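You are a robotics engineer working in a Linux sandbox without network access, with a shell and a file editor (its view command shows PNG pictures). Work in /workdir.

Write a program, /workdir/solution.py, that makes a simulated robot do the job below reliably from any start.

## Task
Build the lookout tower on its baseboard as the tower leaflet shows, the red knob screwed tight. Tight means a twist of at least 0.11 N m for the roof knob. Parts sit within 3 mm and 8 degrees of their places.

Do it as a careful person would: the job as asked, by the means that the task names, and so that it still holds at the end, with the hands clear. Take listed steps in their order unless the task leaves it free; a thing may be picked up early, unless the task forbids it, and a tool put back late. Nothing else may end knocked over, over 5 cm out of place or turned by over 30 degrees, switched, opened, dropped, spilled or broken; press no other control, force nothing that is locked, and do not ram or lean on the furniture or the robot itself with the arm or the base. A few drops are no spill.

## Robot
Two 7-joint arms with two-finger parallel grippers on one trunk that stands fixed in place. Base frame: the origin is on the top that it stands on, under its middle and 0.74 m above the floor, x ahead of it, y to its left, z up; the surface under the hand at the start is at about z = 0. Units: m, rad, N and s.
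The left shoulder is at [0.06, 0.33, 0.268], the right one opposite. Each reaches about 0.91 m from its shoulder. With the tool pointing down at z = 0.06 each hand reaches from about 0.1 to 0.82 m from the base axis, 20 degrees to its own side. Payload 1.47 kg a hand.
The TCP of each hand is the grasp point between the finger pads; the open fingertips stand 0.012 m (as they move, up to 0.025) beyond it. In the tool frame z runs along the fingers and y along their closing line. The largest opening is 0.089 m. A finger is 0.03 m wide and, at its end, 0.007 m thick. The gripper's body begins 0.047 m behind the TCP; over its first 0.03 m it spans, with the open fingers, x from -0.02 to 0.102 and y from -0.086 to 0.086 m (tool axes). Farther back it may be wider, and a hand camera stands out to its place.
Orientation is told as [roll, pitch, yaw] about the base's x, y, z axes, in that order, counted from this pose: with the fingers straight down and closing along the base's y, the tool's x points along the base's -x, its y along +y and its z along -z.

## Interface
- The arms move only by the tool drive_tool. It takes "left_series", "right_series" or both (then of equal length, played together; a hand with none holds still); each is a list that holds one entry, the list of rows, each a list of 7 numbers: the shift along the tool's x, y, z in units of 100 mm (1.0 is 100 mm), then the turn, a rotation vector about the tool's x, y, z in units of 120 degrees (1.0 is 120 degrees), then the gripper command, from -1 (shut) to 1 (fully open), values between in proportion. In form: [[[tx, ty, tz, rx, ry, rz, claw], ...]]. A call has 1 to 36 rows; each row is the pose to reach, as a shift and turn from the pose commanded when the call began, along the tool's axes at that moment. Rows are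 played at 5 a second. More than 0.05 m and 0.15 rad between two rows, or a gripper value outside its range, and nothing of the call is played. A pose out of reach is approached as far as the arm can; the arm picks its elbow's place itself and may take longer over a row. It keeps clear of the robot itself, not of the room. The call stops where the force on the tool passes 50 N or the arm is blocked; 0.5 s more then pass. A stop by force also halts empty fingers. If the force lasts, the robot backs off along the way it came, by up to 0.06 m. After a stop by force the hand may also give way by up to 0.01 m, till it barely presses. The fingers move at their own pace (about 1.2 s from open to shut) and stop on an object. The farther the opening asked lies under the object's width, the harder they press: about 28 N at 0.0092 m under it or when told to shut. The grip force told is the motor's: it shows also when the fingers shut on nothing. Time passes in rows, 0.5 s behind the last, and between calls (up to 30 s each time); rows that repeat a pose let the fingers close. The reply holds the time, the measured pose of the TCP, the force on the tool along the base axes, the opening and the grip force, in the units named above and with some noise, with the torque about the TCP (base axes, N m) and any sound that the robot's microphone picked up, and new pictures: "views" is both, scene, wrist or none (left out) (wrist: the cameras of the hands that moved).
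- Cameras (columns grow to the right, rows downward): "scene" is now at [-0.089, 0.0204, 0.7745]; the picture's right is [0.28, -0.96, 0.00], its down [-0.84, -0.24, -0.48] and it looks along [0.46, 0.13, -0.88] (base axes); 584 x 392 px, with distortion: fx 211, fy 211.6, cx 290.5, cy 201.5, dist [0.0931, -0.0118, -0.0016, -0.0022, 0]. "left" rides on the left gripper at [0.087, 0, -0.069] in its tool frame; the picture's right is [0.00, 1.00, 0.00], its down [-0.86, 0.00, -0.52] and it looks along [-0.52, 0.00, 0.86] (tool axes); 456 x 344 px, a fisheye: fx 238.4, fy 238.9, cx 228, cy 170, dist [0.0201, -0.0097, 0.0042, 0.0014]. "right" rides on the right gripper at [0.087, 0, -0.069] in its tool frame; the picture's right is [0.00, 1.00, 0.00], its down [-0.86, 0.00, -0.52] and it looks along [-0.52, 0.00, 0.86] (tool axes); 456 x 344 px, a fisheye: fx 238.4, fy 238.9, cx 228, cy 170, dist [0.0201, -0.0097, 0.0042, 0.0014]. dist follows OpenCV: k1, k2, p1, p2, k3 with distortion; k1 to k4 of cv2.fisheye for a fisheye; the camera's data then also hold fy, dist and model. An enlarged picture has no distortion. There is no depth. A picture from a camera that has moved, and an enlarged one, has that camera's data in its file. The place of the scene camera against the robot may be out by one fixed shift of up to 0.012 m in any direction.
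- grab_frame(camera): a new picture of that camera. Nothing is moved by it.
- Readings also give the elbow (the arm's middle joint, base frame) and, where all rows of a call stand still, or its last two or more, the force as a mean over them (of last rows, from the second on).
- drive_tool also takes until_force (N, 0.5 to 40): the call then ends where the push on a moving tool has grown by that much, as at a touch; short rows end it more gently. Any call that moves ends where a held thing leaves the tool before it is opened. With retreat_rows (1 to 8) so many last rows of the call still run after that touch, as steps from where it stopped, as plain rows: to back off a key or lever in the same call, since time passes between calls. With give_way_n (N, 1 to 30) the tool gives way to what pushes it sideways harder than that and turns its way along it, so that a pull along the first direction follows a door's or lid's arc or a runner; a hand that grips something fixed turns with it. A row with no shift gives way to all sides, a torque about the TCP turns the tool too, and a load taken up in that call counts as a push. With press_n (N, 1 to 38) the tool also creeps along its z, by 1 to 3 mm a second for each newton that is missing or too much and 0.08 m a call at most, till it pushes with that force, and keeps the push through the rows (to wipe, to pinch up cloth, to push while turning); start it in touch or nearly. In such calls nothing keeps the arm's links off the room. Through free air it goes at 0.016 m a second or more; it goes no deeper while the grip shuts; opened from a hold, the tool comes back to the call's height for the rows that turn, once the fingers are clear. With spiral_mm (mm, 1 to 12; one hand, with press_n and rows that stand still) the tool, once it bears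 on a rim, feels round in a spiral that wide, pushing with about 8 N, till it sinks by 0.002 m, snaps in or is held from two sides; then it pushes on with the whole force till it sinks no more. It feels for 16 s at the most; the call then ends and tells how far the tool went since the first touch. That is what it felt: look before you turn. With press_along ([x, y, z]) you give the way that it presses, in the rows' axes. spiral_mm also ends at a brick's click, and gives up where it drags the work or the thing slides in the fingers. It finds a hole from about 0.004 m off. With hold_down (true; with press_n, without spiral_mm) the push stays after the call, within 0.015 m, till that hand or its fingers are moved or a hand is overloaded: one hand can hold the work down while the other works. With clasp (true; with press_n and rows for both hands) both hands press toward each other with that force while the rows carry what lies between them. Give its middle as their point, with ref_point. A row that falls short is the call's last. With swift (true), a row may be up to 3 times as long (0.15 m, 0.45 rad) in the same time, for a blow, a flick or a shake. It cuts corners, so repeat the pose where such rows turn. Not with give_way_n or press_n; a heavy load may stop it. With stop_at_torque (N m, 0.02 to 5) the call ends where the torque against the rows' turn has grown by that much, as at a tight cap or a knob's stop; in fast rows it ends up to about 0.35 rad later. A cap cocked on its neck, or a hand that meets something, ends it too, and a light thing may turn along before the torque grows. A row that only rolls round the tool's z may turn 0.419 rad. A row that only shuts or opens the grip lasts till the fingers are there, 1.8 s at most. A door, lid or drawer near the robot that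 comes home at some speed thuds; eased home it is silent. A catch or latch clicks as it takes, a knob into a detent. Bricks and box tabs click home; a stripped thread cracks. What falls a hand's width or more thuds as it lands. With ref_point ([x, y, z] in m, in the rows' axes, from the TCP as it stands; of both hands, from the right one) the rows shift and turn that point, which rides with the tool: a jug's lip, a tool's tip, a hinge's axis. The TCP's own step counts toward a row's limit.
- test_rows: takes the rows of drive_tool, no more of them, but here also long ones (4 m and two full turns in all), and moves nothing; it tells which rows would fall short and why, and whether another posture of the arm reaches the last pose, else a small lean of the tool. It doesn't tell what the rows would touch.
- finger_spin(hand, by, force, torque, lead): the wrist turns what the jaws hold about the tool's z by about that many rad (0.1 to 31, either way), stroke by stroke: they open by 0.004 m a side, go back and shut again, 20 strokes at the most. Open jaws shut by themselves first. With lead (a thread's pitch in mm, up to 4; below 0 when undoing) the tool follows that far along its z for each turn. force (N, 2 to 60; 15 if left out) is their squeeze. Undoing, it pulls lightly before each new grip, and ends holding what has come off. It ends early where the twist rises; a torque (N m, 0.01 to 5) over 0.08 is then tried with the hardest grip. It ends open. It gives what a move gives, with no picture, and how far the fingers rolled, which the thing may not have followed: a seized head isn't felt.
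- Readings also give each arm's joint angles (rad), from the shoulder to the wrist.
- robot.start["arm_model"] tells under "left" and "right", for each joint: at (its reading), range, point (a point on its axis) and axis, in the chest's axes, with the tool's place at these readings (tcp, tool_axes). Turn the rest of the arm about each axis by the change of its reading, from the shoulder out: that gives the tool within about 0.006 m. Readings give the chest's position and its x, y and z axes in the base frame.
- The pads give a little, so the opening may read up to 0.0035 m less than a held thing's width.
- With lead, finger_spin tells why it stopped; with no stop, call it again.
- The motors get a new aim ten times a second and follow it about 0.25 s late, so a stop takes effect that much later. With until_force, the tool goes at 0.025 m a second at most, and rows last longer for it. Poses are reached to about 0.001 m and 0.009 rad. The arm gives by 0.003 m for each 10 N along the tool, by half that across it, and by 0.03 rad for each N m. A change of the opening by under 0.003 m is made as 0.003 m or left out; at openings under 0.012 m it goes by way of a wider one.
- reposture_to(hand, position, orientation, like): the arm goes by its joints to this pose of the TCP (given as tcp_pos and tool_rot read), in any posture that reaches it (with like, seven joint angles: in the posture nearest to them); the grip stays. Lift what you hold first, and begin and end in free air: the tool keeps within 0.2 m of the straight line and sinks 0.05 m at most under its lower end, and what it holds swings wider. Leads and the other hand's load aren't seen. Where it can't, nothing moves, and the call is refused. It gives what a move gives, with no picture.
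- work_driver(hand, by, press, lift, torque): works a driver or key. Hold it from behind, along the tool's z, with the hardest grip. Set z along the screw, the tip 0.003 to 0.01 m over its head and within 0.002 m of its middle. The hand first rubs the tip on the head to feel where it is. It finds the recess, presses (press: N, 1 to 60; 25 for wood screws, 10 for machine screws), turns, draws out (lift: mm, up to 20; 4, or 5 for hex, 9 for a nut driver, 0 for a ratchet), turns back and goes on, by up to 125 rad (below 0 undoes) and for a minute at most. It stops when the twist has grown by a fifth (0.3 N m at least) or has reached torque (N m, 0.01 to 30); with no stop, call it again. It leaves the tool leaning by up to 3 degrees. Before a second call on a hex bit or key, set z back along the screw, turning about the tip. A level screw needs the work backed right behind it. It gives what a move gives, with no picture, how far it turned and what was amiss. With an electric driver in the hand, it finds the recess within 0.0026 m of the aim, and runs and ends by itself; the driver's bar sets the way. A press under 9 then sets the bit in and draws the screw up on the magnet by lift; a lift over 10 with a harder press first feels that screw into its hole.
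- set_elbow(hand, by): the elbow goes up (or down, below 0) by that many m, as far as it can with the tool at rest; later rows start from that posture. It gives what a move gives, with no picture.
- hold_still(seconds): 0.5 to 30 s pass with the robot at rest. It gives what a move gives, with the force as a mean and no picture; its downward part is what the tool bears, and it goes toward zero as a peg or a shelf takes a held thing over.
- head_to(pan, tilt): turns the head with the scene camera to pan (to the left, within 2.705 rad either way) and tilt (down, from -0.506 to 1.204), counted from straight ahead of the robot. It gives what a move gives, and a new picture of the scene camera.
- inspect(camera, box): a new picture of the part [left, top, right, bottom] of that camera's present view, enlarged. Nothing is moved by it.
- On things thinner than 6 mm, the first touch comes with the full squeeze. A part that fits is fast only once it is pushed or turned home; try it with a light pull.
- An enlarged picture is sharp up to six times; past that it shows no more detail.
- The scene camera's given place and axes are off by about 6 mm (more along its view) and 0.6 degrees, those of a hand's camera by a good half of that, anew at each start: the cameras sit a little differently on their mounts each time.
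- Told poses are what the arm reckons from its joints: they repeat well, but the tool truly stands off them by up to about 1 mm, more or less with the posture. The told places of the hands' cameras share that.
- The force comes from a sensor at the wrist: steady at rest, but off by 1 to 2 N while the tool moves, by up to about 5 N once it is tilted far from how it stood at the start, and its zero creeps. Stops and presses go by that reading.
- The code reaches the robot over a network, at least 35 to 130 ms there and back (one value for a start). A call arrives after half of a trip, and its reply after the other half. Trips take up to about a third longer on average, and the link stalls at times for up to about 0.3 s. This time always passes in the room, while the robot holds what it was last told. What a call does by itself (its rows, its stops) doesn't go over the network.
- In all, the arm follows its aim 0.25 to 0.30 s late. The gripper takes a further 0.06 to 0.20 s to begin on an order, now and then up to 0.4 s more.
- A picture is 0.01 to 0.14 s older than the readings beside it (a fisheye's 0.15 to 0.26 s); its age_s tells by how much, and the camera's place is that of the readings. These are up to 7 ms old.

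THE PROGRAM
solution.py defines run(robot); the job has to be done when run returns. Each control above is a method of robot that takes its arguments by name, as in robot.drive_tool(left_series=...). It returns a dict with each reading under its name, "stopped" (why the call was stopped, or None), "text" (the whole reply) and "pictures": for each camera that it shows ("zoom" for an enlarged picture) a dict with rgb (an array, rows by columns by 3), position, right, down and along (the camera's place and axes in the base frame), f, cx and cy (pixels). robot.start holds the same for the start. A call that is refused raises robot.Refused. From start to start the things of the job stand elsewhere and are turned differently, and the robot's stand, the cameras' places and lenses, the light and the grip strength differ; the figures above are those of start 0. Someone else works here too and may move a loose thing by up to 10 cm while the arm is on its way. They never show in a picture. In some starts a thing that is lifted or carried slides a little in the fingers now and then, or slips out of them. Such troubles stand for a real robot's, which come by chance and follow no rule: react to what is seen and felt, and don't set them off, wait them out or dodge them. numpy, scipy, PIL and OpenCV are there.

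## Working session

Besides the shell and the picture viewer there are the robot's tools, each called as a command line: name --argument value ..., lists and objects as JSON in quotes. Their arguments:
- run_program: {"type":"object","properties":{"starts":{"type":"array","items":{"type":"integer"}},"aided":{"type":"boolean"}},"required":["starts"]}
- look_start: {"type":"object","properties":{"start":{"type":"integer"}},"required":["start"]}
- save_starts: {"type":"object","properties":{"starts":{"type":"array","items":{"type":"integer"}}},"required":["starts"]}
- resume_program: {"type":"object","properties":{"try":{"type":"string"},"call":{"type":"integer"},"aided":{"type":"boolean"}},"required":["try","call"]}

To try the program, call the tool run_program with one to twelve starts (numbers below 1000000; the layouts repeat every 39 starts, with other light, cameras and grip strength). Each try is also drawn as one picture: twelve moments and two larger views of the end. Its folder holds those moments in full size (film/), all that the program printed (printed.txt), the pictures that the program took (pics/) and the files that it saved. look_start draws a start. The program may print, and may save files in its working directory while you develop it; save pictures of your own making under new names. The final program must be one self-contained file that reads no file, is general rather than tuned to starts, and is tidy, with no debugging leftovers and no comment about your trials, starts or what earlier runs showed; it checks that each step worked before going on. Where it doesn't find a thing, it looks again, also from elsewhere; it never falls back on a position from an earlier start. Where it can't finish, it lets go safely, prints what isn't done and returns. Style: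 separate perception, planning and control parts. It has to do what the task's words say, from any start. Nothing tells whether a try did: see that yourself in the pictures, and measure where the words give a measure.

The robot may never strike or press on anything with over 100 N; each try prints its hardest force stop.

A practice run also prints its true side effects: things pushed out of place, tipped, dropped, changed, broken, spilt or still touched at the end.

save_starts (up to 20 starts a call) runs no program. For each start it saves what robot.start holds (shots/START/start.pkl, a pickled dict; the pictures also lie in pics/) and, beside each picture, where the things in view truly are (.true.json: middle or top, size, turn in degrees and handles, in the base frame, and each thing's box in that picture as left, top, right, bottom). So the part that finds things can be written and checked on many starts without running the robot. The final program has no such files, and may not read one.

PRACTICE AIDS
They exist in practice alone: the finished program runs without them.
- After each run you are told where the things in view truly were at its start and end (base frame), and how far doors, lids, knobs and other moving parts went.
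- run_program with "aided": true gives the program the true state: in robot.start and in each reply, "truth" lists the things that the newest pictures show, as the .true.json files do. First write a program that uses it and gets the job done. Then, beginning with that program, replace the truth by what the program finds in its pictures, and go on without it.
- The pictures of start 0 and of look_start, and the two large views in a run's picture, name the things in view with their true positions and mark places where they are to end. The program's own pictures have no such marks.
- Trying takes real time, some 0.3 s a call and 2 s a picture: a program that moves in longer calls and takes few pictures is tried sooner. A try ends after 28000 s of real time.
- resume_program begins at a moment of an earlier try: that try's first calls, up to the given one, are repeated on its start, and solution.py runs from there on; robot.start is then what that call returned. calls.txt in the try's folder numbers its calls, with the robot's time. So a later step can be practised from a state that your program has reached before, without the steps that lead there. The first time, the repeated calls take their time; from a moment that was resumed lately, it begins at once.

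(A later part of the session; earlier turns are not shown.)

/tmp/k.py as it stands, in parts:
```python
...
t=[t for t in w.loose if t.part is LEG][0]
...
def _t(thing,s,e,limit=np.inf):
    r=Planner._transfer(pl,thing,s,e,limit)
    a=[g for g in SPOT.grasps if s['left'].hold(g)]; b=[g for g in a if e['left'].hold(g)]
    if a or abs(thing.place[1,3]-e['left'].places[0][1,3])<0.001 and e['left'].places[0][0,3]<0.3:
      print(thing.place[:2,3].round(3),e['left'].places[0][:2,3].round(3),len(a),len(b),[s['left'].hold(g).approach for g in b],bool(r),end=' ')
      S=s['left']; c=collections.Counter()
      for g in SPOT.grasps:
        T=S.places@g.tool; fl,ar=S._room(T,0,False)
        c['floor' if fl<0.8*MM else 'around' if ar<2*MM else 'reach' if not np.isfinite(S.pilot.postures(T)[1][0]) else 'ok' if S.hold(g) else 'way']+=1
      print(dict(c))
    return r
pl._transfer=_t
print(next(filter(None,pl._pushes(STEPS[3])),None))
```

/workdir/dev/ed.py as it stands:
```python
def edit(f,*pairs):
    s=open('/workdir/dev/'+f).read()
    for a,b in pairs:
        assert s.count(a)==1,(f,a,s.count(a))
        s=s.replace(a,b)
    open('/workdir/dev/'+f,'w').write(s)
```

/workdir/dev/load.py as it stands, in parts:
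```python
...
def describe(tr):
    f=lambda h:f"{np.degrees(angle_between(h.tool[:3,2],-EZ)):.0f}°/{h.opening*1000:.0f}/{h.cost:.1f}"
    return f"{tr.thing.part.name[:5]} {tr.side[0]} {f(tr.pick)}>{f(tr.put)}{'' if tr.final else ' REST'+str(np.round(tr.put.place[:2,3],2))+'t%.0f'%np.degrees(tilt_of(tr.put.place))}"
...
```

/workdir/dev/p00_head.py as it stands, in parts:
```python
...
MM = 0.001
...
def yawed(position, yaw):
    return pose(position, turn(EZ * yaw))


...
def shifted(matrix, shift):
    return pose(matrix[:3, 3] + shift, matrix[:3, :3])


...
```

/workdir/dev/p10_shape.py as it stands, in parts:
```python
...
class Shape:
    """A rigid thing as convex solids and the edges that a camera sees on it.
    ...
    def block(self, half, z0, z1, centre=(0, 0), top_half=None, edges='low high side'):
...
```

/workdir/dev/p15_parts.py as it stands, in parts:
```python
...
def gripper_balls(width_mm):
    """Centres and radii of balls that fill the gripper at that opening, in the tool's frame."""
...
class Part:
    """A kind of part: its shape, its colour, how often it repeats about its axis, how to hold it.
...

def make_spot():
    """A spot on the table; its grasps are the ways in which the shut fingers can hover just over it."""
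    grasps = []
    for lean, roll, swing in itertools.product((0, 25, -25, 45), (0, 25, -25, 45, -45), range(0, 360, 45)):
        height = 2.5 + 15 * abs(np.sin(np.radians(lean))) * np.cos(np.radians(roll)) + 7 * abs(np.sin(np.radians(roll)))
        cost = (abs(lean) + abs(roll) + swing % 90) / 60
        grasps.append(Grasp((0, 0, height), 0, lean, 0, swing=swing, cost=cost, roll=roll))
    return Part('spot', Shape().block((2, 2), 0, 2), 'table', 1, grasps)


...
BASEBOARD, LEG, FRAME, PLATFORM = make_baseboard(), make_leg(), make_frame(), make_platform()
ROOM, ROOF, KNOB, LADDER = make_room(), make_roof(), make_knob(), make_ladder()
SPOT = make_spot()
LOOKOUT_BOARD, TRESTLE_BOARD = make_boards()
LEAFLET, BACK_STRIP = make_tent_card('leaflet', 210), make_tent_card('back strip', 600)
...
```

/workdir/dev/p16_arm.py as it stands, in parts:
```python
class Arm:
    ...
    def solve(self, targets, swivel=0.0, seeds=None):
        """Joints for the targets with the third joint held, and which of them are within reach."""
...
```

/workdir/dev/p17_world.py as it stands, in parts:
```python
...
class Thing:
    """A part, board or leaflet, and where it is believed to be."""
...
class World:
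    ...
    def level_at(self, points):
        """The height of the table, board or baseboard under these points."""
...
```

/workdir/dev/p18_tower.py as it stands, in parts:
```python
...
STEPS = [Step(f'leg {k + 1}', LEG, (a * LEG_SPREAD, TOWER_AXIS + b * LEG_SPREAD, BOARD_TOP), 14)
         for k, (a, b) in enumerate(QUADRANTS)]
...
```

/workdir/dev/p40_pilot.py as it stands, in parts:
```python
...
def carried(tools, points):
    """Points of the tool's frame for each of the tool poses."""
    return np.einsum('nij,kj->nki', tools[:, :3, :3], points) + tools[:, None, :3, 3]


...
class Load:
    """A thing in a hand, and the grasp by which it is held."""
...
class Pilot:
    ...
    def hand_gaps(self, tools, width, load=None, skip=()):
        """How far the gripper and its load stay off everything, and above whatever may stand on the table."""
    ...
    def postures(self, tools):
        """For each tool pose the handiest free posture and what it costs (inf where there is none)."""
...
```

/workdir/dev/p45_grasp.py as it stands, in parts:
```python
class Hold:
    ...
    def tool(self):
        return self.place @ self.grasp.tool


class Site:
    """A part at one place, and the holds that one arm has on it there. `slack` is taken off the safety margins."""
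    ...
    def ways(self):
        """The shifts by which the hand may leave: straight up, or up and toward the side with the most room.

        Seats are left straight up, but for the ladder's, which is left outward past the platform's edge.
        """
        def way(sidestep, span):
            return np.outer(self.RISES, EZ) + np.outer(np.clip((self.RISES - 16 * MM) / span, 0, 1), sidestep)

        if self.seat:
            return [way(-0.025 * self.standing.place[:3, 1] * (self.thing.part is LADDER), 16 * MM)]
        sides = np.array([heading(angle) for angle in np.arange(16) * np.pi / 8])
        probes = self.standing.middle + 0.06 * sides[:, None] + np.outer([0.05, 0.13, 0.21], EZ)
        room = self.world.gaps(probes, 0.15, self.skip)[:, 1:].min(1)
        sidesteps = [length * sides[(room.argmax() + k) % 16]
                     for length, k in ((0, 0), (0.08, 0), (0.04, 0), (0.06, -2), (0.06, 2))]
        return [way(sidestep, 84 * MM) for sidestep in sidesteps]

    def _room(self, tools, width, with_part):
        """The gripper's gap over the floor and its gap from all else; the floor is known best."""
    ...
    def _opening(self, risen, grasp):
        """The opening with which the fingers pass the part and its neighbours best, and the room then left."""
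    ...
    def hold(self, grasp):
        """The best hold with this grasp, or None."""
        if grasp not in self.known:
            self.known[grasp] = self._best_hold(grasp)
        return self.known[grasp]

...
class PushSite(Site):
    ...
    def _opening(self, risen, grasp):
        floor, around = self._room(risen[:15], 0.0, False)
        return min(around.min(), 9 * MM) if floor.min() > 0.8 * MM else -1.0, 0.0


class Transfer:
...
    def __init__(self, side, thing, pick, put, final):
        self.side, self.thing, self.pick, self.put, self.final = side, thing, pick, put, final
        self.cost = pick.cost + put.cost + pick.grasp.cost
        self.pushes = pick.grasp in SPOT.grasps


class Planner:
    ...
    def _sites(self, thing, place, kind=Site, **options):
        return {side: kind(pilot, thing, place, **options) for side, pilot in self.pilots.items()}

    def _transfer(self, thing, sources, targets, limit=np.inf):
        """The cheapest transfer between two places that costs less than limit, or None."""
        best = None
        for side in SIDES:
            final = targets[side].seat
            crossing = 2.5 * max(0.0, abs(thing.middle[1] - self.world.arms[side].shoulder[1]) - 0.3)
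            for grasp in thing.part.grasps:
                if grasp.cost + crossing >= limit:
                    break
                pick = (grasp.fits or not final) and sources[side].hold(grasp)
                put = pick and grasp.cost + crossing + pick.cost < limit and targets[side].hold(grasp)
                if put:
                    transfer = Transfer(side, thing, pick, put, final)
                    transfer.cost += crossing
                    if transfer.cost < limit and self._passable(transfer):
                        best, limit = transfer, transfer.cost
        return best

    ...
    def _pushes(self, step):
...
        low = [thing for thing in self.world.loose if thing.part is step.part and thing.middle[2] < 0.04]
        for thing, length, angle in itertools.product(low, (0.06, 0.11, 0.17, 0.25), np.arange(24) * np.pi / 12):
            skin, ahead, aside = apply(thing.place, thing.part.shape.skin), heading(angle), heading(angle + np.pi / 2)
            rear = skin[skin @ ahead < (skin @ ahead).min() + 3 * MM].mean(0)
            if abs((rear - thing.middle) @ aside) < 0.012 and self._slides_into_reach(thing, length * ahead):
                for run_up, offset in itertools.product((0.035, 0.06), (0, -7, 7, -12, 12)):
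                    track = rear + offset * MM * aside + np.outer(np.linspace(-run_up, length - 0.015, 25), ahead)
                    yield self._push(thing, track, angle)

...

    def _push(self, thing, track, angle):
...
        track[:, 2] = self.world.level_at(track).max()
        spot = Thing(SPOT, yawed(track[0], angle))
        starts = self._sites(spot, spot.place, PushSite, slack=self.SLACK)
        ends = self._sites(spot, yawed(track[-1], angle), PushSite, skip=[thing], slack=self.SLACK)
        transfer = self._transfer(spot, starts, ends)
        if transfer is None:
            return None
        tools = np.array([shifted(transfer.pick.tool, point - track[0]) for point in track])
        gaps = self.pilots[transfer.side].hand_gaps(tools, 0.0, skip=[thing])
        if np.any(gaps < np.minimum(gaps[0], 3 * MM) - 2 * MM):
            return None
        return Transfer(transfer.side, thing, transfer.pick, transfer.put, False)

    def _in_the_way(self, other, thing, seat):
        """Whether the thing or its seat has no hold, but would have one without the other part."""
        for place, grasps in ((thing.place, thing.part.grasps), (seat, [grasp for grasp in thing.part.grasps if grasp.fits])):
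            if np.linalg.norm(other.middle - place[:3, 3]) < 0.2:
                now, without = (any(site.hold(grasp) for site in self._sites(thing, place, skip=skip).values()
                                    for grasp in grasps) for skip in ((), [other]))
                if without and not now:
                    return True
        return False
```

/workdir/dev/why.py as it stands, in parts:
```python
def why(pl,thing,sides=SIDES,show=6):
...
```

```bash
cd /workdir; grep -v "^ " runs/036_start94/log.txt | grep -vE "around|review|tower \[" | sed -n 17,52p | cut -c1-170; grep -E "^    \.(9[0-9]|10[0-2]) " runs/036_start94/log.txt | cut -c1-210
```

```text
#87 transfer leg 4 leg at [0.234 0.539 0.011] tilt 90 left 60deg/0/1.9>60deg/0/1.6 REST[0.22 0.54]
#97 TROUBLE leg 4 the leg does not slide any farther
#109 find leg 0.54 (array([0.2928, 0.5374, 0.0099]), np.float64(89.50328433365446))
#140 transfer leg 4 leg at [0.235 0.541 0.012] tilt 88 left 30deg/76/2.1>15deg/76/0.1 REST[0.26 0.21]
#145 follow leg [-0.6,7.22,0.] 0.6
#145 TROUBLE leg 4 the leg is not where it was
#166 transfer leg 4 leg at [0.235 0.54  0.011] tilt 90 left 45deg/76/3.0>15deg/76/0.1 REST[0.33 0.1 ]
#172 follow leg [0.25,-0.21,0.] 0.74
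#175 follow leg [-0.43,-0.94,-0.] 0.86
#177 width 0.048 0.048
#178 TROUBLE leg 4 the leg slipped out of the fingers
#190 seat leg 3 [0.18,-0.12,0.4] 0.1 0.95
#190 seat leg 2 [0.09,0.09,0.31] 0 0.95
#190 seat leg 1 [-0.02,-0.07,0.36] 0 0.94
#190 find leg 0 False
#202 find leg 0.57 (array([0.3326, 0.5015, 0.0099]), np.float64(89.23935777478441))
#221 transfer leg 4 leg at [0.275 0.503 0.011] tilt 90 left 30deg/76/0.9>15deg/76/0.1 REST[0.31 0.08]
#227 follow leg [-0.05,-0.63,0.] 0.44
#227 TROUBLE leg 4 the leg is not where it was
#248 transfer leg 4 leg at [0.275 0.503 0.011] tilt 90 left 45deg/76/1.6>15deg/76/0.1 REST[0.31 0.03]
#253 follow leg [-0.52,0.31,-0.] 0.67
#256 follow leg [1.18,1.55,0.] 0.38
#256 TROUBLE leg 4 the leg is not where it was
#267 find leg 0.62 (array([0.3902, 0.5057, 0.0104]), np.float64(89.62475935309313))
#278 transfer leg 4 leg at [0.333 0.502 0.01 ] tilt 90 left 30deg/76/0.4>15deg/76/0.1 REST[0.26 0.21]
#284 follow leg [-0.29,-0.3,0.] 0.54
#287 follow leg [-0.29,1.03,0.02] 0.65
#289 width 0.048 0.048
#292 load 0.98 [0.76,0.1,-0.6] [-0.14,-0.,-0.03]
#300 load 0.99 [-0.35,-0.12,-0.21] [-0.09,-0.,-0.02]
#302 put down [0.31,0.31,1.07]
#314 transfer leg 4 leg at [0.259 0.155 0.02 ] tilt 90 left 15deg/42/0.0>75deg/42/1.2 REST[0.26 0.16]
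#320 follow leg [0.63,-0.3,-0.] 0.81
#323 follow leg [-0.51,1.02,0.] 0.82
#325 width 0.0136 0.014
#328 load 0.85 [0.27,-0.1,0.03] [0.,-0.16,0.]
    .93 t=596.6 drive l n=28 {'until_force': 4.5} p=[0.1553, 0.5191, 0.0271] r=[-0.958, 0.525, -2.188] F=[-0.2, -0.3, -1.0] T=[0.13, 0.04, -0.03] w=0.0 
    .94 t=600.6 drive l n=20 {'until_force': 4.5} p=[0.2141, 0.5188, 0.0277] r=[-0.958, 0.524, -2.189] F=[-0.3, -0.2, -0.9] T=[0.14, 0.04, -0.03] w=0.0 stopped in row 17 (left hand): the force on the tool chang
    .95 t=601.6 drive l n=6 {'until_force': 4.5} p=[0.2143, 0.5185, 0.0275] r=[-0.958, 0.524, -2.189] F=[-0.2, -0.4, -0.8] T=[0.12, 0.05, -0.03] w=0.0 stopped in row 2 (left hand): the force on the tool changed
    .96 t=602.8 drive l n=1 {'until_force': 7} p=[0.2017, 0.5185, 0.0266] r=[-0.958, 0.524, -2.189] F=[-0.2, -0.5, -0.8] T=[0.12, 0.05, -0.02] w=0.0 
    .97 t=612.6 drive l n=20 {'until_force': 15} p=[0.2015, 0.439, 0.2264] r=[-0.957, 0.524, -2.189] F=[-0.1, -0.4, -0.9] T=[0.13, 0.05, -0.03] w=0.0 
    .98 t=615.8 repos l n=0  p=[0.2501, 0.4223, 0.2524] r=[-0.318, -0.455, 3.115] F=[0.0, -0.1, -0.1] T=[0.04, -0.02, 0.01] w=0.0 
    .99 t=618.5 repos l n=0  p=[0.3286, 0.4608, 0.2411] r=[0.0, -0.1, 1.744] F=[-0.1, -0.5, 0.4] T=[0.08, -0.02, 0.01] w=0.0 
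    .102 t=623.8 repos l n=0  p=[0.2877, 0.3351, 0.3127] r=[0.004, 0.0, -2.26] F=[0.2, -0.4, 0.5] T=[0.06, 0.01, 0.0] w=0.0 
```

```bash
cd /workdir; grep -E "^    \.(94|178) " runs/036_start94/log.txt | cut -c1-420; cd dev; python3 - <<'E'
from ed import edit
edit('p15_parts.py',
("""def make_spot():
    \"\"\"A spot on the table; its grasps are the ways in which the shut fingers can hover just over it.\"\"\"
""","""def make_hovers():
    \"\"\"The ways in which the shut fingers can hover just over a spot on the table, as grasps on that spot.\"\"\"
"""),
("""    return Part('spot', Shape().block((2, 2), 0, 2), 'table', 1, grasps)
""","""    return grasps
"""),
("SPOT = make_spot()\n","HOVERS = make_hovers()\n"))
src=open('p45_grasp.py').read()
a=src.index("    def _push(self"); b=src.index("    def _in_the_way")
src=src[:a]+'''    def _push(self, thing, track, angle):
        """The cheapest transfer that takes the shut fingers along a track through a part's place, or None."""
        level = self.world.level_at(track).max()
        places = np.array([yawed([*point[:2], level], angle) for point in track])
        hovers = [hover for hover in HOVERS if self._meets_squarely(thing, places @ hover.tool)]
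        spot = Thing(Part('spot', Shape().block((2, 2), 0, 2), 'table', 1, hovers), places[0])
        transfer = self._transfer(spot, self._sites(spot, places[0], PushSite, slack=self.SLACK),
                                  self._sites(spot, places[-1], PushSite, skip=[thing], slack=self.SLACK))
        return transfer and Transfer(transfer.side, thing, transfer.pick, transfer.put, False)

    def _meets_squarely(self, thing, tools):
        """Whether the shut gripper on its way through these poses meets nothing but the part, and does not just graze it."""
        centres, radii = gripper_balls(0)
        centres = carried(tools, centres)
        if self.world.gaps(centres[::3], radii, [thing]).min() < 2 * MM - self.SLACK:
            return False
        gaps = thing.gaps(centres, radii).min(1)
        touch = np.argmax(gaps < 0)
        return gaps[touch:touch + 3].min() < -4.5 * MM

'''+src[b:]
open('p45_grasp.py','w').write(src)
edit('p45_grasp.py',("pick.grasp in SPOT.grasps","pick.grasp in HOVERS"),
("np.outer(np.linspace(-run_up, length - 0.015, 25), ahead)","np.outer(np.arange(-run_up, length - 0.015, 3 * MM), ahead)"))
E
cd ..; python3 - <<'E'
s=open('/tmp/k.py').read().replace('SPOT.grasps','thing.part.grasps').replace("print(next(filter(None,pl._pushes(STEPS[3])),None))","tr=next(filter(None,pl._pushes(STEPS[3])),None); print(tr and (describe(tr),tr.pick.tool.round(3)))")
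open('/tmp/k.py','w').write(s)
E
time python3 /tmp/k.py
```

```text
    .94 t=600.6 drive l n=20 {'until_force': 4.5} p=[0.2141, 0.5188, 0.0277] r=[-0.958, 0.524, -2.189] F=[-0.3, -0.2, -0.9] T=[0.14, 0.04, -0.03] w=0.0 stopped in row 17 (left hand): the force on the tool changed by as much as was asked; the commanded pose now lies on the row's line, as far along as the tool got
    .178 t=816.6 drive l n=16 {'until_force': 15} p=[0.3098, 0.474, 0.1505] r=[-0.005, 0.787, -1.63] F=[0.4, -0.1, 0.0] T=[0.01, 0.04, 0.07] w=0.0284 heard: thud / stopped in row 11 (left hand): the held thing left the tool; the commanded pose is now the measured one
wall 0.5450000000000002 [0.23461539 0.53966714 0.00951791] [-0.99608851  0.08082096 -0.03571633]
left {'floor': 40, 'around': 93, 'way': 1}
   (np.float64(1.3), np.float64(2.1), np.float64(6.8), 48, [0.07, 0.5, -0.87], [-1.0, 0.08, -0.04])
   (np.float64(-0.4), np.float64(5.1), np.float64(1.6), 48, [0.07, 0.5, -0.87], [-1.0, 0.08, -0.04])
   (np.float64(-0.6), np.float64(0.2), np.float64(4.3), 48, [0.09, 0.86, -0.5], [1.0, -0.08, 0.04])
[0.143 0.544] [0.221 0.544] 0 0 [] False {}
[0.143 0.537] [0.221 0.537] 0 0 [] False {}
[0.143 0.551] [0.221 0.551] 0 0 [] False {}
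[0.143 0.532] [0.221 0.532] 0 0 [] False {}
[0.143 0.556] [0.221 0.556] 0 0 [] False {}
[0.118 0.544] [0.22  0.544] 0 0 [] False {}
[0.118 0.537] [0.22  0.537] 0 0 [] False {}
[0.118 0.551] [0.22  0.551] 0 0 [] False {}
[0.118 0.532] [0.22  0.532] 0 0 [] False {}
[0.118 0.556] [0.22  0.556] 0 0 [] False {}
[0.143 0.544] [0.272 0.544] 0 0 [] False {}
[0.143 0.537] [0.272 0.537] 0 0 [] False {}
[0.143 0.551] [0.272 0.551] 0 0 [] False {}
[0.143 0.532] [0.272 0.532] 0 0 [] False {}
[0.143 0.556] [0.272 0.556] 0 0 [] False {}
[0.118 0.544] [0.271 0.544] 0 0 [] False {}
[0.118 0.537] [0.271 0.537] 0 0 [] False {}
[0.118 0.551] [0.271 0.551] 0 0 [] False {}
[0.118 0.532] [0.271 0.532] 0 0 [] False {}
[0.118 0.556] [0.271 0.556] 0 0 [] False {}
None
real	0m50.899s
user	0m50.335s
sys	0m0.262s
```

```bash
cd /workdir; python3 - <<'E'
s=open('/tmp/k.py').read().split("why(pl,t")[0]+'''
S=Site(pl.pilots['left'],t,t.place,slack=4*MM)
print([wy[-1].round(3).tolist() for wy in S.ways])
for g in LEG.grasps:
    if g.width<0.04: continue
    T=S.places@g.tool; T=T[T[:,2,2]<0.1]; fl,ar=S._room(T,g.width,False)
    for k in np.flatnonzero((fl>0.8*MM)&(ar>2*MM)):
        j,c=S.pilot.postures(T[k]); print(T[k,:3,2].round(2),c,j.round(2),bool(S.hold(g)))
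        if np.isfinite(c[0]):
          for wy in S.ways:
            r=np.array([shifted(T[k],s) for s in wy]); jj,re=S.pilot.arm.solve(r,seeds=j[0])
            print('   ',np.round(S._opening(r,g),4),''.join('+' if x else '-' for x in re),(S.pilot.hand_gaps(r,g.width,Load(t,g),S.skip)[:,:-1].min(1)/MM).round().astype(int)[::2])
print(S.pilot.arm.high[3])
'''
open('/tmp/k2.py','w').write(s)
E
python3 /tmp/k2.py
```

```text
wall 0.5450000000000002 [0.23461539 0.53966714 0.00951791] [-0.99608851  0.08082096 -0.03571633]
[[0.0, 0.0, 0.32], [-0.0, -0.08, 0.32], [-0.0, -0.04, 0.32], [-0.042, -0.042, 0.32], [0.042, -0.042, 0.32]]
[ 0.08  0.7  -0.71] [1.63692315] [[-0.38 -0.14  0.    3.02 -1.79  0.69  2.82]] False
    [0.0062 0.076 ] ++-------------+++++++ [-5 -5 -5 -5 -5 -5 -5 -5 -5 -5 -5]
    [0.0062 0.076 ] ++-----------+++++++++ [-5 -5 10 32 45 41 43 50 52 60 60]
    [0.0062 0.076 ] ++------------++++++++ [-5 -5  3 14 28 35 35 35 35 35 35]
    [0.0062 0.076 ] ++--------------++++++ [-5 -5  3 15 18  3  6 18 33 38 38]
    [0.0062 0.076 ] ++------++++++++++++++ [-5 -5  3 15 30 38 38 38 38 38 38]
[ 0.08  0.7  -0.71] [1.17535796] [[-0.38 -0.14  0.    3.02 -1.79  0.69 -0.33]] False
    [0.0069 0.076 ] ++-------------+++++++ [-5 -5 -5 -5 -5 -5 -5 -5 -5 -5 -5]
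    [0.0069 0.076 ] ++-----------+++++++++ [-5 -5 10 32 45 41 43 50 52 60 60]
    [0.0069 0.076 ] ++------------++++++++ [-5 -5  3 14 28 35 35 35 35 35 35]
    [0.0069 0.076 ] ++--------------++++++ [-5 -5  3 15 18  3  6 18 33 38 38]
    [0.0069 0.076 ] ++------++++++++++++++ [-5 -5  3 15 30 38 38 38 38 38 38]
[ 0.09  0.86 -0.5 ] [inf] [[0. 0. 0. 0. 0. 0. 0.]] False
[ 0.07  0.5  -0.87] [1.30644031] [[-0.7  -0.22  0.    2.99 -1.68  0.34 -0.72]] False
    [0.007 0.076] +++---------++++++++++ [-5 -5 -5 -5 -5 -5 -5 -5 -5 -5 -5]
    [0.007 0.076] +++---------++++++++++ [-5 -5 10 32 49 47 54 57 60 60 60]
    [0.007 0.076] +++----------+++++++++ [-5 -5  3 13 28 35 35 35 35 35 35]
    [0.007 0.076] +++------------+++++++ [-5 -5  3 15 30 21 29 37 37 37 37]
    [0.007 0.076] +++-----++++++++++++++ [-5 -5  3 15 30 37 37 37 37 37 37]
[ 0.09  0.86 -0.5 ] [inf] [[0. 0. 0. 0. 0. 0. 0.]] False
[ 0.07  0.5  -0.87] [1.24471815] [[-0.68 -0.21  0.    3.   -1.69  0.35 -0.69]] False
    [0.007 0.076] +++----------+++++++++ [-5 -5 -5 -5 -5 -5 -5 -5 -5 -5 -5]
    [0.007 0.076] +++----------+++++++++ [-5 -5 10 32 47 46 52 55 57 60 60]
    [0.007 0.076] +++----------+++++++++ [-5 -5  3 13 28 35 35 35 35 35 35]
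    [0.007 0.076] +++------------+++++++ [-5 -5  3 15 27 18 25 34 37 37 37]
    [0.007 0.076] +++-----++++++++++++++ [-5 -5  3 15 30 37 37 37 37 37 37]
3.15905
```

```bash
cd /workdir/dev; python3 - <<'E'
from ed import edit
edit('p45_grasp.py',("(0.06, -2), (0.06, 2))]","(0.06, -2), (0.06, 2), (0.1, -3), (0.1, 3))]"))
E
cd ..; python3 /tmp/k2.py | grep -v "^  "; export OMP_NUM_THREADS=1 OPENBLAS_NUM_THREADS=1; (timeout 520 python3 dev/t_edge.py foot 1 12 > /tmp/e3.txt 2>&1 &) ; timeout 520 python3 dev/t_edge.py wall,leaf 1 20 > /tmp/e4.txt 2>&1;  cat /tmp/e4.txt /tmp/e3.txt | grep -a -A1 -E "NOHOLD|Error" | grep -v "^--" | sed 's/\[(0, None), (0, None)\] NOHOLD//' | paste - - 
```

```text
wall 0.5450000000000002 [0.23461539 0.53966714 0.00951791] [-0.99608851  0.08082096 -0.03571633]
[[0.0, 0.0, 0.32], [-0.0, -0.08, 0.32], [-0.0, -0.04, 0.32], [-0.042, -0.042, 0.32], [0.042, -0.042, 0.32], [-0.092, -0.038, 0.32], [0.092, -0.038, 0.32]]
[ 0.08  0.7  -0.71] [1.63692315] [[-0.38 -0.14  0.    3.02 -1.79  0.69  2.82]] False
[ 0.08  0.7  -0.71] [1.17535796] [[-0.38 -0.14  0.    3.02 -1.79  0.69 -0.33]] False
[ 0.09  0.86 -0.5 ] [inf] [[0. 0. 0. 0. 0. 0. 0.]] False
[ 0.07  0.5  -0.87] [1.30644031] [[-0.7  -0.22  0.    2.99 -1.68  0.34 -0.72]] True
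[ 0.09  0.86 -0.5 ] [inf] [[0. 0. 0. 0. 0. 0. 0.]] False
[ 0.07  0.5  -0.87] [1.24471815] [[-0.68 -0.21  0.    3.   -1.69  0.35 -0.69]] False
3.15905
wall 2 3 [0.181 0.64  0.01 ] [1. 0.] wall 0.65  1s	      ('leg l 45°/0/1.9>45°/0/0.7 REST[0.17 0.63]t0', array([0.1, 0. ])) 9s
wall 3 30 [0.211 0.54  0.01 ] [1. 0.] wall 0.55  0s	      NOPUSH 45s
wall 4 35 [0.162 0.64  0.01 ] [1. 0.] wall 0.65  1s	      NOPUSH 66s
wall 6 10 [0.097 0.739 0.01 ] [ 1. -0.] wall 0.75  1s	      ('leg l 35°/0/1.4>35°/0/2.1 REST[0.08 0.73]t0', array([0.08, 0.  ])) 12s
wall 7 24 [0.064 0.637 0.01 ] [-1.  -0.1] wall 0.65  1s	      NOPUSH 39s
wall 12 33 [0.054 0.738 0.01 ] [ 1. -0.] wall 0.75 [(0, None), (1, None)] NOHOLD 8s	      ('leg l 45°/0/2.3>45°/0/2.6 REST[0.09 0.74]t0', array([0.13, 0.  ])) 9s
wall 13 32 [0.165 0.635 0.01 ] [ 1.  -0.1] wall 0.65  1s	      ('leg l 45°/0/1.7>45°/0/0.8 REST[0.2  0.63]t0', array([0.13, 0.  ])) 11s
wall 14 8 [0.114 0.637 0.01 ] [-1.   0.1] wall 0.65  2s	      NOPUSH 55s
wall 17 2 [0.134 0.539 0.01 ] [-1. -0.] wall 0.55  0s	      NOPUSH 23s
leaf 1 29 [0.498 0.392 0.01 ] [-0.  1.] wall 0.75  0s	      ('leg l 45°/0/0.9>45°/0/1.3 REST[0.5  0.35]t0', array([ 0.  , -0.13])) 20s
leaf 10 31 [0.5   0.213 0.01 ] [0.1 1. ] wall 0.55  0s	      ('leg l 50°/0/0.4>50°/0/0.7 REST[0.49 0.2 ]t0', array([0.  , 0.08])) 3s
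leaf 12 31 [0.501 0.211 0.01 ] [0.1 1. ] wall 0.55  0s	      ('leg l 50°/0/0.5>50°/0/0.9 REST[0.49 0.2 ]t0', array([0.  , 0.08])) 3s
foot 0 18 [0.101 0.263 0.01 ] [1.  0.2] wall 0.7  1s	      NOPUSH 13s
foot 1 12 [0.131 0.309 0.01 ] [-0.2 -1. ] wall 0.65  0s	      ('leg l 50°/0/0.8>50°/0/0.3 REST[0.15 0.27]t0', array([-0.  , -0.13])) 21s
foot 2 3 [0.135 0.341 0.01 ] [0.1 1. ] wall 0.65  1s	      NOPUSH 45s
foot 3 35 [0.113 0.381 0.01 ] [-0.6  0.8] wall 0.65  0s	      NOPUSH 9s
foot 4 18 [0.116 0.375 0.01 ] [ 0.6 -0.8] wall 0.7  0s	      NOPUSH 12s
foot 6 24 [0.086 0.401 0.01 ] [ 1.  -0.2] wall 0.65  0s	      NOPUSH 0s
foot 9 33 [0.117 0.284 0.01 ] [0.6 0.8] wall 0.75  0s	      NOPUSH 6s
foot 10 8 [0.075 0.403 0.01 ] [ 1.  -0.1] wall 0.65  0s	      NOPUSH 0s
foot 11 0 [0.1  0.39 0.01] [ 0.8 -0.6] wall 0.75  0s	      ('leg l 45°/0/0.2>45°/0/1.1 REST[0.09 0.41]t0', array([ 0.07, -0.04])) 1s
```

```bash
cd /workdir && cat build.sh && ./build.sh final && wc solution.py && python -m pyflakes solution.py 2>&1 | head; awk 'length>130' solution.py | wc -l; grep -n "note(\|describe\|open(\|pickle\|truth" solution.py | head -20; ls dev
```

```text
#!/bin/bash
# ./build.sh final | ./build.sh dev [main file]
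cd /workdir
if [ "$1" = final ]; then cat dev/p[0-9]*.py | grep -v '^ *note(' > solution.py
else cat dev/p[0-9]*.py dev/devlog.py ${@:2} > solution.py; fi
python3 -c "import ast;ast.parse(open('/workdir/solution.py').read())" && wc -l solution.py
2804 solution.py
  2804  16346 140036 solution.py
python3.13: No module named pyflakes
0
calib.pkl
devlog.py
digest.sh
ed.py
ex1.py
ex2.py
ex3.py
ex4.py
ex5.py
ex6.py
ex_base.py
grip.py
load.py
m_bias.py
m_hand.py
m_knob.py
m_knob2.py
m_knob3.py
m_leg.py
m_resume.py
m_self.py
m_self2.py
m_survey.py
m_unscrew.py
measure.py
measure2.py
measure3.py
measure4.py
mk_start.py
mk_worlds.py
mont.py
mount38.pkl
mount38L.pkl
mount38R.pkl
p00_head.py
p10_shape.py
p15_parts.py
p16_arm.py
p17_world.py
p18_tower.py
p20_view.py
p25_find.py
p27_scan.py
p30_stock.py
p40_pilot.py
p45_grasp.py
p60_hand.py
p70_job.py
show.sh
solution_032.py
solution_033.py
t1.py
t28.py
t_at.py
t_edge.py
t_false.py
t_false1.py
t_find.py
t_leaf.py
t_noise.py
t_other.py
t_plan.py
t_rand.py
t_roll.py
t_self.py
t_self2.py
t_self3.py
t_seq.py
t_table.py
t_tint.py
t_top.py
t_wall.py
t_world.py
top.py
v_at.py
why.py
worlds
```

```bash
cd /workdir && cat > /tmp/unused.py <<'E'
import ast,re,collections
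src=open('solution.py').read()
t=ast.parse(src)
words=collections.Counter(re.findall(r'[A-Za-z_][A-Za-z_0-9]*',src))
for n in ast.walk(t):
    if isinstance(n,(ast.FunctionDef,ast.ClassDef)):
        if words[n.name]<2 and not n.name.startswith('__'): print('unused def',n.name,n.lineno)
for n in t.body:
    if isinstance(n,ast.Assign):
        for x in ast.walk(n):
            if isinstance(x,ast.Name) and isinstance(x.ctx,ast.Store) and words[x.id]<2: print('unused',x.id,n.lineno)
    if isinstance(n,(ast.Import,ast.ImportFrom)):
        for a in n.names:
            if words[a.asname or a.name]<2: print('unused import',a.name)
for f in ast.walk(t):
    if isinstance(f,ast.FunctionDef):
        st={x.id for x in ast.walk(f) if isinstance(x,ast.Name) and isinstance(x.ctx,ast.Store)}|{a.arg for a in f.args.args}
        ld={x.id for x in ast.walk(f) if isinstance(x,ast.Name) and isinstance(x.ctx,ast.Load)}
        for s in st-ld-{'_','self','cls'}: print('unused local',f.name,s,f.lineno)
E
python /tmp/unused.py; diff dev/solution_033.py solution.py
```

```text
unused def run 2797
unused local _opening grasp 1902
459a460,461
>     grasps += [Grasp((0, 0, LEG_SHOULDER / 2), LEG_SHOULDER, 0, -6.7, aside, cost=2.5 + abs(aside) / 20, roll=roll)
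>                for roll in (-90, 90) for aside in (0, -6, 6, -12, 12)]
545a548,557
> def make_hovers():
>     """The ways in which the shut fingers can hover just over a spot on the table, as grasps on that spot."""
>     grasps = []
>     for lean, roll, swing in itertools.product((0, 25, -25, 45), (0, 25, -25, 45, -45), range(0, 360, 45)):
>         height = 2.5 + 15 * abs(np.sin(np.radians(lean))) * np.cos(np.radians(roll)) + 7 * abs(np.sin(np.radians(roll)))
>         cost = (abs(lean) + abs(roll) + swing % 90) / 60
>         grasps.append(Grasp((0, 0, height), 0, lean, 0, swing=swing, cost=cost, roll=roll))
>     return grasps
> 
> 
563a576
> HOVERS = make_hovers()
707c720
<         self.wall, self.wall_doubt = wall, 0.03
---
>         self.wall, self.wall_doubt, self.proven_room = wall, 0.03, -np.inf
748a762,766
>     def bound_wall_by(self, thing):
>         """A well measured part shows that the left wall is no nearer than the part's far side."""
>         far_side = apply(thing.place, thing.part.shape.corners)[:, 1].max()
>         self.proven_room = max(self.proven_room, min(far_side, self.wall + self.wall_doubt) - 5 * MM)
> 
771c789,790
<         return np.minimum.reduce([self.wall - self.wall_doubt - y, self.BACK_WALL - x, *bench, pole]) - radii
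---
>         wall = max(self.wall - self.wall_doubt, self.proven_room)
>         return np.minimum.reduce([wall - y, self.BACK_WALL - x, *bench, pole]) - radii
1804c1823
<                      for length, k in ((0, 0), (0.08, 0), (0.04, 0), (0.06, -2), (0.06, 2))]
---
>                      for length, k in ((0, 0), (0.08, 0), (0.04, 0), (0.06, -2), (0.06, 2), (0.1, -3), (0.1, 3))]
1879a1899,1906
> class PushSite(Site):
>     """A spot on the table, and the ways that one arm has to bring its shut fingers down to it."""
> 
>     def _opening(self, risen, grasp):
>         floor, around = self._room(risen[:15], 0.0, False)
>         return min(around.min(), 9 * MM) if floor.min() > 0.8 * MM else -1.0, 0.0
> 
> 
1881c1908
<     """One hand takes a part up and puts it down, on its seat or for a new grasp."""
---
>     """One hand takes a part up and puts it down, on its seat or for a new grasp; or it pushes it along the table."""
1885a1913
>         self.pushes = pick.grasp in HOVERS
1892a1921
>     SLACK = 4 * MM
1898,1899c1927,1928
<     def _sites(self, thing, place, **options):
<         return {side: Site(pilot, thing, place, **options) for side, pilot in self.pilots.items()}
---
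>     def _sites(self, thing, place, kind=Site, **options):
>         return {side: kind(pilot, thing, place, **options) for side, pilot in self.pilots.items()}
1989c2018,2019
<         for transfer in filter(None, itertools.chain(self._rescues(step), self._options(step, 0.0), self._options(step, 4 * MM))):
---
>         options = self._rescues(step), self._options(step, 0.0), self._options(step, self.SLACK), self._pushes(step)
>         for transfer in filter(None, itertools.chain(*options)):
2035a2066,2105
>     def _pushes(self, step):
>         """Straight pushes that bring a low part to where there is a hold on it, the shortest first."""
>         low = [thing for thing in self.world.loose if thing.part is step.part and thing.middle[2] < 0.04]
>         for thing, length, angle in itertools.product(low, (0.06, 0.11, 0.17, 0.25), np.arange(24) * np.pi / 12):
>             skin, ahead, aside = apply(thing.place, thing.part.shape.skin), heading(angle), heading(angle + np.pi / 2)
>             rear = skin[skin @ ahead < (skin @ ahead).min() + 3 * MM].mean(0)
>             if abs((rear - thing.middle) @ aside) < 0.012 and self._slides_into_reach(thing, length * ahead):
>                 for run_up, offset in itertools.product((0.035, 0.06), (0, -7, 7, -12, 12)):
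>                     track = rear + offset * MM * aside + np.outer(np.arange(-run_up, length - 0.015, 3 * MM), ahead)
>                     yield self._push(thing, track, angle)
> 
>     def _slides_into_reach(self, thing, shift):
>         """Whether nothing bars the part's way, and there is a hold on it at the end and somewhat before."""
>         skin = apply(thing.place, thing.part.shape.skin) + EZ * 4 * MM
>         gaps = self.world.gaps(skin + np.linspace(0, 1, 40)[:, None, None] * shift, 0.0, [thing])
>         if np.any(gaps < np.minimum(gaps[0], 3 * MM) - 2 * MM) or (thing.middle + shift)[0] < 0.08:
>             return False
>         ends = (self._sites(thing, shifted(thing.place, shift - short * unit(shift)), slack=self.SLACK) for short in (0, 0.02))
>         return all(any(site.hold(grasp) for grasp in thing.part.grasps for site in sites.values()) for sites in ends)
> 
>     def _push(self, thing, track, angle):
>         """The cheapest transfer that takes the shut fingers along a track through a part's place, or None."""
>         level = self.world.level_at(track).max()
>         places = np.array([yawed([*point[:2], level], angle) for point in track])
>         hovers = [hover for hover in HOVERS if self._meets_squarely(thing, places @ hover.tool)]
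>         spot = Thing(Part('spot', Shape().block((2, 2), 0, 2), 'table', 1, hovers), places[0])
>         transfer = self._transfer(spot, self._sites(spot, places[0], PushSite, slack=self.SLACK),
>                                   self._sites(spot, places[-1], PushSite, skip=[thing], slack=self.SLACK))
>         return transfer and Transfer(transfer.side, thing, transfer.pick, transfer.put, False)
> 
>     def _meets_squarely(self, thing, tools):
>         """Whether the shut gripper on its way through these poses meets nothing but the part, and does not just graze it."""
>         centres, radii = gripper_balls(0)
>         centres = carried(tools, centres)
>         if self.world.gaps(centres[::3], radii, [thing]).min() < 2 * MM - self.SLACK:
>             return False
>         gaps = thing.gaps(centres, radii).min(1)
>         touch = np.argmax(gaps < 0)
>         return gaps[touch:touch + 3].min() < -4.5 * MM
> 
2371c2441,2444
<         return self.stock.refine(thing, views)
---
>         if not self.stock.refine(thing, views):
>             return False
>         self.world.bound_wall_by(thing)
>         return True
2493a2567,2582
>     def push(self, hand, thing, start, end):
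>         """Sets the shut fingers down behind a part and pushes it along; it then has to be looked for again."""
>         stroke = end.place[:3, 3] - start.place[:3, 3]
>         hand.withdraw()
>         hand.set_opening(0.0)
>         self._arrive(hand, start)
>         hand.glide([shifted(start.tool, shift) for shift in start.way[::-1]], 4.5)
>         self.world.places_in_doubt.append(thing.middle + stroke)
>         self.world.forget(thing)
>         hand.visit = end
>         met = hand.feel([end.tool], 4 * MM)
>         hand.glide([shifted(hand.aim, -0.012 * unit(stroke))])
>         hand.withdraw()
>         if met:
>             raise Trouble(f'the {thing.part.name} does not slide any farther')
> 
2635a2725,2727
>             if transfer.pushes:
>                 self.fitter.push(hand, thing, hold, transfer.put)
>                 return
```

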